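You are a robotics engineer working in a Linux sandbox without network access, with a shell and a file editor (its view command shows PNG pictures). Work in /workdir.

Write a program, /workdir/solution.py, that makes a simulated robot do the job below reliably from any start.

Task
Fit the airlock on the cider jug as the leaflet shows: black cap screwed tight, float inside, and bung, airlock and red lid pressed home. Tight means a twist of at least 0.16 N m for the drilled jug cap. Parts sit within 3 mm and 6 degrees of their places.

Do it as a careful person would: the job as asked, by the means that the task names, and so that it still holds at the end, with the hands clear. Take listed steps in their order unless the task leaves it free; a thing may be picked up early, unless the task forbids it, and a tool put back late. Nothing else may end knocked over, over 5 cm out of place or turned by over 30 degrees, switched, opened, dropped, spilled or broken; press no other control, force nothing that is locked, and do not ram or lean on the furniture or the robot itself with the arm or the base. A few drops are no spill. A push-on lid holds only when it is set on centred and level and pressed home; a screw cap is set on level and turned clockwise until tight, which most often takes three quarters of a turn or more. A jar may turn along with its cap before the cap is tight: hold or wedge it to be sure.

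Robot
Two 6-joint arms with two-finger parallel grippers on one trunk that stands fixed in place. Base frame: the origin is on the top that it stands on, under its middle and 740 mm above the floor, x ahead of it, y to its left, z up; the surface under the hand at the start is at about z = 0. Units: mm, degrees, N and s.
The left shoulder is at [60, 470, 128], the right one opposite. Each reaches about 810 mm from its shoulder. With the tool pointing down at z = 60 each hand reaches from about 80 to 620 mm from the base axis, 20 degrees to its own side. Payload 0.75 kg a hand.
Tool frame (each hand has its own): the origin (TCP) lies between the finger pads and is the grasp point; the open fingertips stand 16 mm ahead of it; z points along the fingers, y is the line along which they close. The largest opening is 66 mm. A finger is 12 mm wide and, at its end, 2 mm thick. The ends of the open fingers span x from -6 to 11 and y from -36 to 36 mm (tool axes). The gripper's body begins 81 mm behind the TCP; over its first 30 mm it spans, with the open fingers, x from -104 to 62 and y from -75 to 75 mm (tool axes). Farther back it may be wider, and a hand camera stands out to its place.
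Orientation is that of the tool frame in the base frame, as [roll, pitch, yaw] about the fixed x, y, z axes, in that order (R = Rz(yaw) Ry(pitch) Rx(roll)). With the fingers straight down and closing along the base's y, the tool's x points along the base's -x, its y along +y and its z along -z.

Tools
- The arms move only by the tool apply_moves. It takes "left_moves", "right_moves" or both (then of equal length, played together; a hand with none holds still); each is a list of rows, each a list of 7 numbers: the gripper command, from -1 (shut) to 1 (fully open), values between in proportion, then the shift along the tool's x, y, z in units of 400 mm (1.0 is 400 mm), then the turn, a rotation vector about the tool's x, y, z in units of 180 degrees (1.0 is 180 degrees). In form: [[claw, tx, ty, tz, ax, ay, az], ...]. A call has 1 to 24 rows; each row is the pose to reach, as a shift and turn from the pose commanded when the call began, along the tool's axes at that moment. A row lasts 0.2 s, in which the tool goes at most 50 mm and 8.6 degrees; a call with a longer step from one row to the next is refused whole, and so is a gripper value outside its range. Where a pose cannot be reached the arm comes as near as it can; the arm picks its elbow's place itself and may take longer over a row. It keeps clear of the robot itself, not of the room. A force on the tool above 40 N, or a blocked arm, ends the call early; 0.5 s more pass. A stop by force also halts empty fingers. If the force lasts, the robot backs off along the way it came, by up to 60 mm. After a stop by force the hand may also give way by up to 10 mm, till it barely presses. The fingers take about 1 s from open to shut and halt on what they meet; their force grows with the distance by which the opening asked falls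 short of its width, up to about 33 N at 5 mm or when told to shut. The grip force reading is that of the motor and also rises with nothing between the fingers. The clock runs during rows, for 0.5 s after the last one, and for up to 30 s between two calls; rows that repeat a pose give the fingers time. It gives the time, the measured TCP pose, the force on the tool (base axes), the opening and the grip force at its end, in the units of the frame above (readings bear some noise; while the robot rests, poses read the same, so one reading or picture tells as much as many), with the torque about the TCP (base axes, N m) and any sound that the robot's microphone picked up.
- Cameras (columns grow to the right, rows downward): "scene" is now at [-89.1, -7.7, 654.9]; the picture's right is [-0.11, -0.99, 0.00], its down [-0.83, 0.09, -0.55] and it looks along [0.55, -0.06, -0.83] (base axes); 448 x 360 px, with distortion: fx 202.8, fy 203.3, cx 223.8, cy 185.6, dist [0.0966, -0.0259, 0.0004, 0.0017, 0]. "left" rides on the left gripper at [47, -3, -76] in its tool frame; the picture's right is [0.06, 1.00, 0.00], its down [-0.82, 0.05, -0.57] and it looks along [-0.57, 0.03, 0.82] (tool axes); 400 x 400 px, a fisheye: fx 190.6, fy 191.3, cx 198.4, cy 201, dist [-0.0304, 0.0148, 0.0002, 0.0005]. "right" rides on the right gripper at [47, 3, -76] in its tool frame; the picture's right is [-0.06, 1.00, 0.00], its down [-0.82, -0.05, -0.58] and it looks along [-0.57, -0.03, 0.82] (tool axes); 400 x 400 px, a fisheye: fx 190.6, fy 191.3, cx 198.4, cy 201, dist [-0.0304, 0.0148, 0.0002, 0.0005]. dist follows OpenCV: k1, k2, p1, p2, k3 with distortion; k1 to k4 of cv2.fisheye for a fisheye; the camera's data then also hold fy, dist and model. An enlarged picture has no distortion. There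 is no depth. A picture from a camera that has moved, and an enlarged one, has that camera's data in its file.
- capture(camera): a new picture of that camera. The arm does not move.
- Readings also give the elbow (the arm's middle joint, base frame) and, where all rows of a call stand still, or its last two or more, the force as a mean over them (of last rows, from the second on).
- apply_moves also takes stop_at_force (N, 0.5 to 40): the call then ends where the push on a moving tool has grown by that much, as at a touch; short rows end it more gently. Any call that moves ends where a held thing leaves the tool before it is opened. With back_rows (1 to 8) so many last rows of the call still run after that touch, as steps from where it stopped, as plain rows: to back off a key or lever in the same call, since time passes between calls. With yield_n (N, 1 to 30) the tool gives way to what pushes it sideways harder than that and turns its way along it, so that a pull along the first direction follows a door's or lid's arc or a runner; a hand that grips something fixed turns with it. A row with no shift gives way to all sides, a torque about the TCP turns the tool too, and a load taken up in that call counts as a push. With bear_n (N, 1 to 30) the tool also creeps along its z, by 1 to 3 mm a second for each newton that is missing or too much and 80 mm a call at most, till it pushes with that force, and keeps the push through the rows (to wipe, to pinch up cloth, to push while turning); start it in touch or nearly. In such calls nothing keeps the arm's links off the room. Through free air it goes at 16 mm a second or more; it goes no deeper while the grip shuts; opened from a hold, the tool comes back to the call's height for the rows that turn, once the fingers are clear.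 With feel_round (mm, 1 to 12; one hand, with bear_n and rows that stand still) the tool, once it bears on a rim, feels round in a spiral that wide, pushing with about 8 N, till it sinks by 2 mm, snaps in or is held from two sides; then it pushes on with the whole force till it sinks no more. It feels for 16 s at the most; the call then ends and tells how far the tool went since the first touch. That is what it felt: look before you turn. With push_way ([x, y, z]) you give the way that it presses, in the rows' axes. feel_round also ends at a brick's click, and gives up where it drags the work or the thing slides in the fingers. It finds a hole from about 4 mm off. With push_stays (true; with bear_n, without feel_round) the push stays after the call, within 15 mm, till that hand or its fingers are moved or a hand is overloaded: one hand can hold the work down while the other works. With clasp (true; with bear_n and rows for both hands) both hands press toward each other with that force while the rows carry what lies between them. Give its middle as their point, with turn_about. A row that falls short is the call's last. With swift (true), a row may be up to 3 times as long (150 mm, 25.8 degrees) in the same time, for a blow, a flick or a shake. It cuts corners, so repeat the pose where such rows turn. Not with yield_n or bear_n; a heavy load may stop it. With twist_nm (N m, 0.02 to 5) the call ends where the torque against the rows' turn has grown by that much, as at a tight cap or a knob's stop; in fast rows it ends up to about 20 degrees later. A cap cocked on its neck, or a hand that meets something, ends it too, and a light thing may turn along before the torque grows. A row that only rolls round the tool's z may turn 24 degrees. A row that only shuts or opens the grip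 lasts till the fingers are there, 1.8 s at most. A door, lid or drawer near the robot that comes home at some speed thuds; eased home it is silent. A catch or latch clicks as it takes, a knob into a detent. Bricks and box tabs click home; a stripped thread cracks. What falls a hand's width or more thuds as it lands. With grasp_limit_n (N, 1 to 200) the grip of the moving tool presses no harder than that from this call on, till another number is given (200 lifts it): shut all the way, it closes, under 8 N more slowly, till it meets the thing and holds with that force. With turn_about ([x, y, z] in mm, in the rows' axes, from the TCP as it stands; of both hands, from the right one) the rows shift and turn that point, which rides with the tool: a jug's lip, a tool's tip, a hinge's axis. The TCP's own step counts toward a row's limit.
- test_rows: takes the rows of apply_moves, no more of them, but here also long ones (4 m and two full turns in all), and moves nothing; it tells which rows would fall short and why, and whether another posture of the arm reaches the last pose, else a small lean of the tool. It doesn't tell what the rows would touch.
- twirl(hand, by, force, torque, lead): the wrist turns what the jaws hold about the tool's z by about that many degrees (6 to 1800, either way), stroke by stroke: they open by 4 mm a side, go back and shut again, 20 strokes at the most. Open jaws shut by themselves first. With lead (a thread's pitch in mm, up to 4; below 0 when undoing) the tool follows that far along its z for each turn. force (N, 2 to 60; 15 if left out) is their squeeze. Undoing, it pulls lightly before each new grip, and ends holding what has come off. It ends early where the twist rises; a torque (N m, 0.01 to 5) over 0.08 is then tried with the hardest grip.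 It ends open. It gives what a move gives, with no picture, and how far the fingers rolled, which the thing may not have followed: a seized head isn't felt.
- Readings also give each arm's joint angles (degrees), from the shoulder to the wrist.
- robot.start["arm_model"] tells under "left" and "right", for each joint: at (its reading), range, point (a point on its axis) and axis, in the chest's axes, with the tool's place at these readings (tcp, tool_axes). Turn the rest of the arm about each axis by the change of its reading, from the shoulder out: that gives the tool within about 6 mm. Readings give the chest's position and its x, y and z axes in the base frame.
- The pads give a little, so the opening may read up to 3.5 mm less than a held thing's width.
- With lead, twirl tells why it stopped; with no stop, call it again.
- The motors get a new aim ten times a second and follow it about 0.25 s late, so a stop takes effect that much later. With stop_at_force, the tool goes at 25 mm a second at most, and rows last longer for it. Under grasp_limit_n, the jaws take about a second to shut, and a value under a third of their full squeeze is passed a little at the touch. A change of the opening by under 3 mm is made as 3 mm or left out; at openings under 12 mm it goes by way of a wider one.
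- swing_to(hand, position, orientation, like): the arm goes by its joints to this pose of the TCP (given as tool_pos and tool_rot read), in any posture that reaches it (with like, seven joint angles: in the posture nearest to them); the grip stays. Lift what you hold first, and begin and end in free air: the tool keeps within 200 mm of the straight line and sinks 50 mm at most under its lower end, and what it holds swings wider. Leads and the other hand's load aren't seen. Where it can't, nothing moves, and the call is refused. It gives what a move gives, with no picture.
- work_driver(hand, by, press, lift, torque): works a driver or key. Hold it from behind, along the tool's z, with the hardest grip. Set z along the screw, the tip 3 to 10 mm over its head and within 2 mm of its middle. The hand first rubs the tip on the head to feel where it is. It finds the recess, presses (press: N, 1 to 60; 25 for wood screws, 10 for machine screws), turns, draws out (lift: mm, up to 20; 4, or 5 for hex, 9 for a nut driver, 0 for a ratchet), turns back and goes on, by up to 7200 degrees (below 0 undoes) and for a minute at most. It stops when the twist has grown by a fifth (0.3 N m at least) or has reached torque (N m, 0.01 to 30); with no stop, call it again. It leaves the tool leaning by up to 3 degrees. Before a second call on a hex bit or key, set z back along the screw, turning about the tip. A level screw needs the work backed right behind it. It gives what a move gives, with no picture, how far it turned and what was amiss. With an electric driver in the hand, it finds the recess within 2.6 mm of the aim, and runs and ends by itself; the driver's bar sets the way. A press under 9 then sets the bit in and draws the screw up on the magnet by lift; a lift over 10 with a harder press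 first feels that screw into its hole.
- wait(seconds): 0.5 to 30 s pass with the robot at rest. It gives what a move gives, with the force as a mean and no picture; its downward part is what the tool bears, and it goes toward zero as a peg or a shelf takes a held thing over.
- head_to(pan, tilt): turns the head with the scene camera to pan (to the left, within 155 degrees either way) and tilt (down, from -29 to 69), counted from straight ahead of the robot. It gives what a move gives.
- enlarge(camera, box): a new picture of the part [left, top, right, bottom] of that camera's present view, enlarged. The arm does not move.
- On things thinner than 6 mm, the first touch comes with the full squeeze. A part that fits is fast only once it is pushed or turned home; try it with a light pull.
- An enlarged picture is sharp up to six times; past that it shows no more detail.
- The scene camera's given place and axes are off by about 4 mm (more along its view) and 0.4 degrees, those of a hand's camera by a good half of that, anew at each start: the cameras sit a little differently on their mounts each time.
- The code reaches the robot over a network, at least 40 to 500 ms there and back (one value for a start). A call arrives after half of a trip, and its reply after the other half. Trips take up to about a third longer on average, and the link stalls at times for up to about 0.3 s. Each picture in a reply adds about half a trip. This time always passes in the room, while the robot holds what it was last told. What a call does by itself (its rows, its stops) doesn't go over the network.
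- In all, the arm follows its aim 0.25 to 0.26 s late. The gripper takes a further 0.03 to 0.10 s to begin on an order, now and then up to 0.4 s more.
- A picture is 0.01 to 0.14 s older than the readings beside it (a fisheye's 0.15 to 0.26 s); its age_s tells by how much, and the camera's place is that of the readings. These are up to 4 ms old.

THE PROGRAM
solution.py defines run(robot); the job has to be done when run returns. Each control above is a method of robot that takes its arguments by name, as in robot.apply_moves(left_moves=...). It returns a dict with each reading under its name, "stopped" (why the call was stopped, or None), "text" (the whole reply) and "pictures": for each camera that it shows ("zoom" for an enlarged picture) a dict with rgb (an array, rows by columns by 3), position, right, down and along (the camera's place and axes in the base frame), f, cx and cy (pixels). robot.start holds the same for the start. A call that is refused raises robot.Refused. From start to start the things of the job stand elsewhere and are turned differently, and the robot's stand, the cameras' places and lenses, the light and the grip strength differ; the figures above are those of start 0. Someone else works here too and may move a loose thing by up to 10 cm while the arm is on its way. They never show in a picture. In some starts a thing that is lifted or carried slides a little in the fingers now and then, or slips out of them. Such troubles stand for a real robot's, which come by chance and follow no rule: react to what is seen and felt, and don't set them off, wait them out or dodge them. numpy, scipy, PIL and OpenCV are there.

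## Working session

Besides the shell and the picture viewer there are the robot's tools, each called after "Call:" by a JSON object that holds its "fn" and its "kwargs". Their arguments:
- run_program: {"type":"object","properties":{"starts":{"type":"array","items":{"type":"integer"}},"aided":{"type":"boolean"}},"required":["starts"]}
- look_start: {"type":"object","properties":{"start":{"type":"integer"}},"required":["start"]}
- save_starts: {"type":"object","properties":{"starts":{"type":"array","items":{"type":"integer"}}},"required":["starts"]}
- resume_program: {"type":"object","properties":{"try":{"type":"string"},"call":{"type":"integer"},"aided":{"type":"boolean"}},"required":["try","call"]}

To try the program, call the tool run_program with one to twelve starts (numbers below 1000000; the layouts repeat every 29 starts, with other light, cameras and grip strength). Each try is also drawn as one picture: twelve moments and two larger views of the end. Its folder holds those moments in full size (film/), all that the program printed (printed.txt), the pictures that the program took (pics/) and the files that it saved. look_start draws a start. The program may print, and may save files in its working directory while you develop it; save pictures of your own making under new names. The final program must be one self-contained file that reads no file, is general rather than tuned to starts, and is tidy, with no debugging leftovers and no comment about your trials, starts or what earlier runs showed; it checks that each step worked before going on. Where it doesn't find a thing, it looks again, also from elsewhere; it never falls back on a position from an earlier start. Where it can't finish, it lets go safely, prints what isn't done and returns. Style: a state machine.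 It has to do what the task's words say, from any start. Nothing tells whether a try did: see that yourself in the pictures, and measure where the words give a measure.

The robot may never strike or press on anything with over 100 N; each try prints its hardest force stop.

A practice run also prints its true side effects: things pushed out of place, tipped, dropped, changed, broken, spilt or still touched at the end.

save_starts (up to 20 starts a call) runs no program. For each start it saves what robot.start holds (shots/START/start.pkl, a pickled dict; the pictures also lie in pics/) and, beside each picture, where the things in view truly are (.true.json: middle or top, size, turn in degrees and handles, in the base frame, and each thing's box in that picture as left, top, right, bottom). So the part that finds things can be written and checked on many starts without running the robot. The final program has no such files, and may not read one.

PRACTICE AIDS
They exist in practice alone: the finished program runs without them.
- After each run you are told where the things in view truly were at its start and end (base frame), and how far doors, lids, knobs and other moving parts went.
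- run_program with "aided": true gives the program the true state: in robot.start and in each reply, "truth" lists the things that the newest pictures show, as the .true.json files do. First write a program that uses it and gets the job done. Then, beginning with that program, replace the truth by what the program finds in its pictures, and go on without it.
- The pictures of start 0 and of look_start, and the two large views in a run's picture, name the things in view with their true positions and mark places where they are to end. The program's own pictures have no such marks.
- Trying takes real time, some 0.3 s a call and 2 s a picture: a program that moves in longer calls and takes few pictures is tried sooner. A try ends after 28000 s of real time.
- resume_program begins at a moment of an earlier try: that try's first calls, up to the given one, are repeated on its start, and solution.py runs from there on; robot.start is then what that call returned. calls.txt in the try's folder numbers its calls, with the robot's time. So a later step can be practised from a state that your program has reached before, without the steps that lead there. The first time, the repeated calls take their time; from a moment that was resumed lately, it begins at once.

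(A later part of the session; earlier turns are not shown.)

```bash
cd /workdir && ls -la && cat kin.py
```

```text
total 96
drwxr-xr-x  7 agent agent 4096 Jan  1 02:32 .
drwxr-xr-x 22 root  root  4096 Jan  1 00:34 ..
drwxr-xr-x  2 agent agent 4096 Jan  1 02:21 __pycache__
-rw-r--r--  1 agent agent 1556 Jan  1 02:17 an1.py
-rw-r--r--  1 agent agent 1414 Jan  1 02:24 an2.py
-rw-r--r--  1 agent agent 1547 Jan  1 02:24 an3.py
-rw-r--r--  1 agent agent 1063 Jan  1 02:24 an4.py
-rw-r--r--  1 agent agent 2603 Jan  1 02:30 an5.py
-rw-r--r--  1 agent agent  861 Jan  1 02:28 an6.py
-rw-r--r--  1 agent agent 2114 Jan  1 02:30 an7.py
-rw-r--r--  1 agent agent 2216 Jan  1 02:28 calib.py
-rw-r--r--  1 agent agent 3453 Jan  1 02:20 kin.py
-rw-r--r--  1 agent agent  464 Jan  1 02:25 lm.py
-rw-r--r--  1 agent agent  616 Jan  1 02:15 mont.py
drwxr-xr-x  2 agent agent 4096 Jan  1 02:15 pics
drwxr-xr-x 15 agent agent 4096 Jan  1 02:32 runs
-rw-r--r--  1 agent agent  637 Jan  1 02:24 shapes0.py
drwxr-xr-x 31 agent agent 4096 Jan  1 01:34 shots
-rw-r--r--  1 agent agent 1835 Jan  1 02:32 solution.py
drwxr-xr-x  3 agent agent 4096 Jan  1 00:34 start0
-rw-r--r--  1 agent agent  615 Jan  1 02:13 summ.py
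-rw-r--r--  1 agent agent 6012 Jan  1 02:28 vis.py
import numpy as np
from scipy.spatial.transform import Rotation as Ro
def rv(v): return Ro.from_rotvec(np.radians(v)).as_matrix()
def vr(R): return np.degrees(Ro.from_matrix(R).as_rotvec())
def rpy(a): return Ro.from_euler('xyz',a,degrees=True).as_matrix()
def grip_rot(az,pitch):
    return rv([0,0,az])@rv([0,-pitch,0])@np.diag([-1.,1,-1])
class Arm:
    def __init__(s,robot,side):
        s.r=robot;s.side=side;s.last=robot.start;s.claw=1
        s.cp,s.cR=s.pose()
    def pose(s): return np.array(s.last[s.side+'_tool_pos']),rpy(s.last[s.side+'_tool_rot'])
    def rows(s,poses):
        return [[s.claw,*(s.cR.T@(p-s.cp)/400),*(vr(s.cR.T@R)/180)] for p,R in poses]
    def play(s,poses,**k):
        while poses:
            a,poses=poses[:24],poses[24:]
            s.last=s.r.apply_moves(**{s.side+'_moves':[[float(x) for x in r] for r in s.rows(a)]},**k)
            s.cp,s.cR=a[-1]
            if s.last['stopped']: print('STOP',s.last['text']);break
        return s.last
    def go(s,p,R=None,step=30,hold=1,**k):
        R=s.cR if R is None else R;p=np.array(p,float)
        w=vr(s.cR.T@R);n=int(max(1,np.ceil(np.linalg.norm(p-s.cp)/step),np.ceil(np.linalg.norm(w)/7)))
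        return s.play([(s.cp+(p-s.cp)*i/n,s.cR@rv(w*i/n)) for i in range(1,n+1)]+[(p,R)]*hold,**k)
    def err(s):
        p,R=s.pose();return np.r_[p-s.cp,vr(R@s.cR.T)]

UP=np.array([0,0,1.])
L1,A1,L2,L3=305.9,11.31,300.,199.7
SIGN={'left':-1,'right':1}
LO=np.array([-175,-104,2,-175,-105,-175.]);HI=np.array([175,70,178,175,126,175.])
def Rz(a): return rv([0,0,a])
def Ry(a): return rv([0,a,0])
def shoulder(side): return np.array([60,-470.*SIGN[side],128])
def fk(side,q):
    s=SIGN[side];B=Rz(s*q[0]);F=B@Ry(q[1]+q[2])
    el=shoulder(side)+B@Ry(q[1]+A1)@UP*L1;wr=el+F@UP*L2
    R=F@Rz(s*q[3])@Ry(q[4])@Rz(s*q[5])
    return wr+R[:,2]*L3,R,el,wr
def ik(side,p,R):
    s=SIGN[side];w=p-R[:,2]*L3-shoulder(side);d=np.linalg.norm(w)
    c=(d*d-L1*L1-L2*L2)/(2*L1*L2)
    if abs(c)>=1: return None
    bend=np.arccos(c);az=np.degrees(np.arctan2(w[1],w[0]))
    up=np.degrees(np.arctan2(np.hypot(w[0],w[1]),w[2])-np.arctan2(L2*np.sin(bend),L1+L2*np.cos(bend)))
    q2=up-A1;q4=np.degrees(bend)+A1
    M=(Rz(az)@Ry(q2+q4)).T@R
    q6=np.degrees(np.arccos(np.clip(M[2,2],-1,1)))
    q5=np.degrees(np.arctan2(M[1,2],M[0,2]));q7=np.degrees(np.arctan2(M[2,1],-M[2,0]))
    return np.array([s*az,q2,q4,s*q5,q6,s*q7])
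def ok(q,m=3): return q is not None and np.all(q>LO+m) and np.all(q<HI-m)
def joints(r,side): return np.delete(np.array(r[side+'_joint angles']),2)
def goq(A,q1,**k):
    q0=ik(A.side,A.cp,A.cR)
    n=1
    while True:
        ps=[fk(A.side,q0+(q1-q0)*i/n)[:2] for i in range(n+1)]
        if all(np.linalg.norm(a[0]-b[0])<40 and np.linalg.norm(vr(a[1].T@b[1]))<8 for a,b in zip(ps,ps[1:])): break
        n+=1
    return A.play(ps[1:]+[ps[-1]],**k)
def project(p,X):
    d=(np.atleast_2d(X)-p['position'])@np.c_[p['right'],p['down'],p['along']]
    if p.get('model')=='fisheye':
        r=np.hypot(d[:,0],d[:,1]);th=np.arctan2(r,d[:,2]);k=p['dist']
        s=th*(1+k[0]*th**2+k[1]*th**4+k[2]*th**6+k[3]*th**8)/r
        return np.c_[p['cx']+p['f']*d[:,0]*s,p['cy']+p['fy']*d[:,1]*s]
    x=d[:,0]/d[:,2];y=d[:,1]/d[:,2]
    if 'dist' not in p: return np.c_[p['cx']+p['f']*x,p['cy']+p['f']*y]
    r2=x*x+y*y;k=p['dist'];s=1+k[0]*r2+k[1]*r2*r2
    return np.c_[p['cx']+p['f']*(x*s+2*k[2]*x*y+k[3]*(r2+2*x*x)),p['cy']+p['fy']*(y*s+k[2]*(r2+2*y*y)+2*k[3]*x*y)]
```

```bash
cd /workdir && cat vis.py && cat calib.py && cat shapes0.py && cat lm.py && cat solution.py
```

```text
import numpy as np, cv2
from kin import *

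def unit(v): return v/np.linalg.norm(v,axis=-1,keepdims=True)
def frame(axis):
    z=unit(np.asarray(axis,float));x=unit(np.cross([0,1,0] if abs(z[1])<.8 else [1,0,0],z))
    return np.c_[x,np.cross(z,x),z]

class Shape:
    """A body of revolution: outer and bore are (z, radius) polylines, rings are the visible circles."""
    def __init__(s,outer,rings,bore=None,sides=None):
        s.outer=np.array(outer,float);s.rings=rings
        s.bore=np.array(bore if bore else [(0,0),(1,0)],float)
        s.sides=sides if sides is not None else [(a,b) for a,b in zip(outer,outer[1:]) if b[0]-a[0]>2]
        s.height=s.outer[-1,0];s.radius=s.outer[:,1].max()
    def solid(s,P,m=.25):
        z=P[...,2];r=np.hypot(P[...,0],P[...,1])
        ro=np.minimum(np.interp(z-m,*s.outer.T),np.interp(z+m,*s.outer.T))
        return (z>s.outer[0,0]+m)&(z<s.height-m)&(r<ro-m)&(r>np.interp(z,*s.bore.T)+m*(np.interp(z,*s.bore.T)>0))
    def hides(s,P,eye,reach=None):
        t=np.r_[np.arange(.5,8,.75),np.arange(8,reach or 2*s.radius+s.height,2.)]
        return s.solid(P[:,None]+unit(eye-P)[:,None]*t[:,None]).any(1)
    def edges(s,eye,step):
        P=[];T=[];K=[]
        for k,(z,r) in enumerate(s.rings):
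            a=np.linspace(0,2*np.pi,int(np.clip(2*np.pi*r/step,12,140)),endpoint=False);c,n=np.cos(a),np.sin(a)
            P.append(np.c_[r*c,r*n,z+0*a]);T.append(np.c_[-n,c,0*a]);K.append(np.full(len(a),k))
        d=np.hypot(eye[0],eye[1]);az=np.arctan2(eye[1],eye[0])
        for k,((z0,r0),(z1,r1)) in enumerate(s.sides):
            slope=(r1-r0)/(z1-z0);c=(r0+slope*(eye[2]-z0))/max(d,1e-6)
            if abs(c)>=1: continue
            n=int(np.clip((z1-z0)/step,2,50));t=(np.arange(n)+.5)/n
            for a in (az+np.arccos(c),az-np.arccos(c)):
                r=r0+(r1-r0)*t
                P.append(np.c_[r*np.cos(a),r*np.sin(a),z0+(z1-z0)*t])
                T.append(np.tile(unit(np.array([slope*np.cos(a),slope*np.sin(a),1])),(n,1)));K.append(np.full(n,100+k))
        P,T,K=map(np.concatenate,(P,T,K));v=~s.hides(P,eye)
        return P[v],T[v],K[v]

class View:
    def __init__(s,pic):
        s.pic=pic;s.rgb=pic['rgb'];s.eye=np.array(pic['position'],float)
        s.h,s.w=s.rgb.shape[:2]
        im=cv2.GaussianBlur(s.rgb.astype(np.float32),(0,0),.9)
        s.level=cv2.GaussianBlur(im.mean(2),(0,0),2)+40
        s.gx,s.gy=cv2.Sobel(im,-1,1,0,ksize=3)/8,cv2.Sobel(im,-1,0,1,ksize=3)/8
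        s.free=np.ones((s.h,s.w),np.uint8)
        s.free[:3]=s.free[-3:]=0;s.free[:,:3]=s.free[:,-3:]=0
    def px(s,X): return project(s.pic,X)
    def sample(s,im,U):
        sh=U.shape[:-1];U=U.reshape(sh[0],-1,2).astype(np.float32)
        return cv2.remap(im,U[...,0],U[...,1],cv2.INTER_LINEAR).reshape(sh+im.shape[2:])
    def strength(s,U,N):
        gx,gy=s.sample(s.gx,U),s.sample(s.gy,U)
        a=np.linalg.norm(gx*N[...,:1]+gy*N[...,1:],axis=-1);b=np.linalg.norm(gy*N[...,:1]-gx*N[...,1:],axis=-1)
        return np.maximum(a-b,0)
    def outline(s,shape,o,R,step=4):
        scale=s.pic['f']/np.linalg.norm(o+R[:,2]*np.mean([z for z,r in shape.rings])-s.eye)
        P,T,K=shape.edges(R.T@(s.eye-o),step/scale)
        U=s.px(o+P@R.T);D=unit(s.px(o+(P+.1*T)@R.T)-U);N=np.c_[-D[:,1],D[:,0]]
        v=s.sample(s.free,U[:,None])[:,0]>0
        return P[v],U[v],N[v],K[v]

def align(model,x,sigma,widths=(5,3,2,1.5,1,1),x0=None,step=4):
    x=np.array(x,float);x0=x.copy() if x0 is None else x0;sigma=np.array(sigma,float)
    for width in widths:
        base=model(x);moved=[model(x+.01*e) for e in np.eye(len(x))]
        Js=[];ds=[];ws=[];info=[]
        for i,(view,shape,o,R) in enumerate(base):
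            P,U,N,K=view.outline(shape,o,R,step)
            if len(P)==0: continue
            t=np.arange(-np.ceil(2.5*width+1),np.ceil(2.5*width+1)+.1,.5)
            g=view.strength(U[:,None]+N[:,None]*t[:,None],N[:,None])
            peak=np.zeros_like(g);peak[:,1:-1]=(g[:,1:-1]>g[:,:-2])&(g[:,1:-1]>=g[:,2:])
            rel=g/view.sample(view.level,U[:,None]+N[:,None]*t[:,None]).clip(40);sure=peak*rel**2/(rel**2+.015**2)
            merit=sure*rel**.25*np.exp(-.5*(t/(1.3*width))**2)
            j=np.clip(merit.argmax(1),1,len(t)-2);n=np.arange(len(j));a,b,c=g[n,j-1],g[n,j],g[n,j+1]
            d=t[j]+.25*np.clip((a-c)/np.minimum(a-2*b+c,-1e-9),-1,1)
            w=sure[n,j]
            Js.append(np.stack([((view.px(m[i][2]+P@m[i][3].T)-U)*N).sum(1)/.01 for m in moved],1));ds.append(d);ws.append(w)
            info.append((U,N,K,d,w,P))
        if not Js: return x,0,None,info
        J,d,w=map(np.concatenate,(Js,ds,ws));dx=np.zeros(len(x))
        for k in range(6):
            r=d-J@dx;ww=w/(1+(r/(.7*width*(1+max(0,2-k))))**2)**2*.25
            H=(J.T*ww)@J+np.diag(sigma**-2.)
            dx=np.linalg.solve(H,(J.T*ww)@d+(x0-x)/sigma**2)
        x=x+dx
    return x,float((w*(np.abs(d-J@dx)<1.2)).mean()),np.linalg.inv(H),info

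def search(view,shape,o,R,reach,stride=1):
    P,U,N,K=view.outline(shape,o,R,5)
    if len(P)<8: return np.zeros(2),0
    k=int(reach);score=np.zeros((2*k+1,2*k+1),np.float32)
    ang=np.round(np.arctan2(N[:,1],N[:,0])/np.pi*12).astype(int)%12
    for b in np.unique(ang):
        c,n=np.cos(b*np.pi/12),np.sin(b*np.pi/12)
        g=np.maximum(np.linalg.norm(view.gx*c+view.gy*n,axis=2)-np.linalg.norm(view.gy*c-view.gx*n,axis=2),0)/view.level
        g=cv2.dilate((g*g/(g*g+.015**2)).astype(np.float32),np.ones((3,3)))
        g=np.pad(cv2.GaussianBlur(g,(0,0),stride),k)
        for u,v in np.round(U[ang==b]).astype(int): score+=g[v:v+2*k+1,u:u+2*k+1]
    v,u=np.unravel_index(score.argmax(),score.shape)
    return np.array([u-k,v-k],float),score.max()/len(P)

def draw(view,items,scale=2):
    im=cv2.resize(view.rgb,None,fx=scale,fy=scale,interpolation=cv2.INTER_CUBIC)
    for v,shape,o,R in items:
        if v is not view: continue
        P,U,N,K=view.outline(shape,o,R,5)
        for u in U: cv2.circle(im,tuple(np.round((u+.5)*scale-.5).astype(int)),1,(0,255,0),-1)
    return im
from lm import *
from vis import *
from scipy.optimize import least_squares
np.set_printoptions(precision=2,suppress=True,linewidth=200)
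def fitdims(make,g0,gs,items,rounds=(3,2,1.5,1,1),step=3):
    """items: (view,o,R,pivot_z,sigma5). Shared dimensions g, a pose for each item."""
    g=np.array(g0,float);X=np.zeros((len(items),5))
    def pose(i,x):
        v,o,R,z,sg=items[i];R2=R@rv([x[3],x[4],0]);return o+x[:3]+(R-R2)[:,2]*z,R2
    for w in rounds:
        sh=make(g);H=np.diag(np.array(gs,float)**-2);b=H@(np.array(g0)-g);Q=[]
        for i,it in enumerate(items):
            v=it[0]
            X[i],q,C,info=align(lambda x:[(v,sh,*pose(i,x))],X[i],it[4],(w,w),x0=np.zeros(5),step=step);Q.append(q)
            U,N,K,d,wt,P=info[0];o,R=pose(i,X[i])
            X2,q,C,info=align(lambda x:[(v,sh,*pose(i,x))],X[i],it[4],(w,),x0=np.zeros(5),step=step);U,N,K,d,wt,P=info[0]
            Jp=np.stack([((v.px(pose(i,X[i]+.01*e)[0]+P@pose(i,X[i]+.01*e)[1].T)-U)*N).sum(1)/.01 for e in np.eye(5)],1)
            Jg=[]
            for e in np.eye(len(g)):
                s2=make(g+.01*e);P2=P.copy();r=np.hypot(P[:,0],P[:,1])
                for k in np.unique(K):
                    m=K==k
                    if k<100: dz,dr=np.array(s2.rings[k])-sh.rings[k]
                    else:
                        a,a2=np.array(sh.sides[k-100]),np.array(s2.sides[k-100]);t=(P[m,2]-a[0,0])/(a[1,0]-a[0,0])
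                        dz,dr=((a2-a)[0][:,None]*(1-t)+(a2-a)[1][:,None]*t)
                    P2[m,2]+=dz;P2[m,:2]*=(1+dr/r[m])[:,None]
                Jg.append(((v.px(o+P2@R.T)-U)*N).sum(1)/.01)
            Jg=np.array(Jg).T;ww=wt/(1+(d/w)**2)**2*.25;Pi=np.diag(np.array(it[4],float)**-2)
            A=np.linalg.inv((Jp.T*ww)@Jp+Pi);B=(Jg.T*ww)@Jp
            H+=(Jg.T*ww)@Jg-B@A@B.T;b+=(Jg.T*ww)@d-B@A@((Jp.T*ww)@d-Pi@X[i])
        g=g+np.linalg.solve(H,b);print(w,g,np.mean(Q).round(2))
    print('sd',np.sqrt(np.diag(np.linalg.inv(H))),'\nQ',np.array(Q))
    return g,[(items[i][0],make(g),*pose(i,X[i])) for i in range(len(items))],X
def shifted(v,sh,o,R,z,reach):
    s,sc=search(v,sh,o,R,reach);d=(o+R[:,2]*z-v.eye)@v.pic['along']
    return o+(v.pic['right']*s[0]+v.pic['down']*s[1])*d/v.pic['f']
from vis import *
SH={'airlock lid':Shape([(0,21),(13,21)],[(0,21),(13,21)]),
'drilled jug cap':Shape([(0,20.6),(16,20.6)],[(0,20.6),(16,20.4),(16,8.8)],[(0,18),(12,18),(12.01,8.8),(16,8.8)]),
'rubber bung':Shape([(0,8.5),(10,8.5),(10.01,13.5),(26,13.5)],[(0,8.5),(10,13.5),(26,13.5),(26,6)],[(0,4.5),(24,4.5),(26,6)]),
'airlock float':Shape([(0,12),(36,12)],[(0,12),(36,12)]),
'airlock':Shape([(0,4.5),(18,4.5),(18.01,7),(36,7),(36.01,18),(96,18)],[(0,4.5),(18,7),(36,18),(70,18),(96,18)])}
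def truepose(t):
    if t['tilt']>45:
        a=np.radians(t['yaw']);return None
    return np.array(t['centre'])-[0,0,t['size'][2]/2],np.eye(3)
import pickle,sys,numpy as np
from PIL import Image
def grid(ims,cols,out='pics/m.png',scale=1):
    w=max(i.shape[1] for i in ims);h=max(i.shape[0] for i in ims)
    M=Image.new('RGB',(w*cols,h*((len(ims)+cols-1)//cols)))
    for k,i in enumerate(ims): M.paste(Image.fromarray(i),(w*(k%cols),h*(k//cols)))
    if scale!=1: M=M.resize((int(M.width*scale),int(M.height*scale)),Image.LANCZOS)
    M.save(out)
def load(r): return pickle.load(open(r+'/log.pkl','rb'))
import sys; sys.path.insert(0,'/workdir')
import numpy as np, pickle, time
from kin import *
np.set_printoptions(precision=2,suppress=True,linewidth=200)
def run(robot):
    T={t['name']:np.array(t['centre']) for t in robot.start['truth']}
    A=Arm(robot,'right');log=[]
    def rec(tag):
        log.append((tag,ik('right',A.cp,A.cR),A.pose(),{k:v for k,v in A.last.items() if k!='pictures'}))
    def swing(p,R):
        A.last=robot.swing_to(hand='right',position=[float(x) for x in p],orientation=[float(x) for x in Ro.from_matrix(R).as_euler('xyz',degrees=True)])
        A.cp,A.cR=np.array(p,float),R;print('swing',A.last['clock'],A.err(),A.last['stopped'])
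    swing([300,-400,330],grip_rot(10,20));rec('swing')
    rng=np.random.default_rng(0);k=0
    while k<8:
        p=rng.uniform([150,-420,100],[480,-50,360]);d=p-shoulder('right');R=grip_rot(np.degrees(np.arctan2(d[1],d[0]))+rng.uniform(-40,40),rng.uniform(30,50))
        q=ik('right',p,R)
        if not ok(q,10) or q[4]<25 or (np.linalg.norm((p-T['cider jug'])[:2])<250): continue
        k+=1;goq(A,q);rec('go')
        for i in range(4):
            q=q+rng.choice([-1,1],6)*1.5;goq(A,q);rec('small')
    X=T['airlock block'];d=X-shoulder('right');az=np.degrees(np.arctan2(d[1],d[0]));R=grip_rot(az,40)
    goq(A,ik('right',X+[0,20,130],R));A.claw=-1;A.go(X+[0,20,50],R);rec('pre')
    for i in range(20):
        A.go(A.cp-[0,0,2]);rec('press');print(A.pose()[0],A.err(),A.last['right_wrist_force'],A.last['right_wrist_torque'])
        if A.last['right_wrist_force'][2]>28 or A.last['stopped']: break
    A.go(X+[0,20,55],R);rec('up')
    A.go(X+[0,20,10],R,step=5,stop_at_force=8);print(A.last['text']);print(A.pose()[0])
    A.cp,A.cR=A.pose();A.go(A.cp+[0,0,30]);print('after stop',A.err())
    swing(X+[0,20,130],R)
    pickle.dump(log,open('log.pkl','wb'))
```

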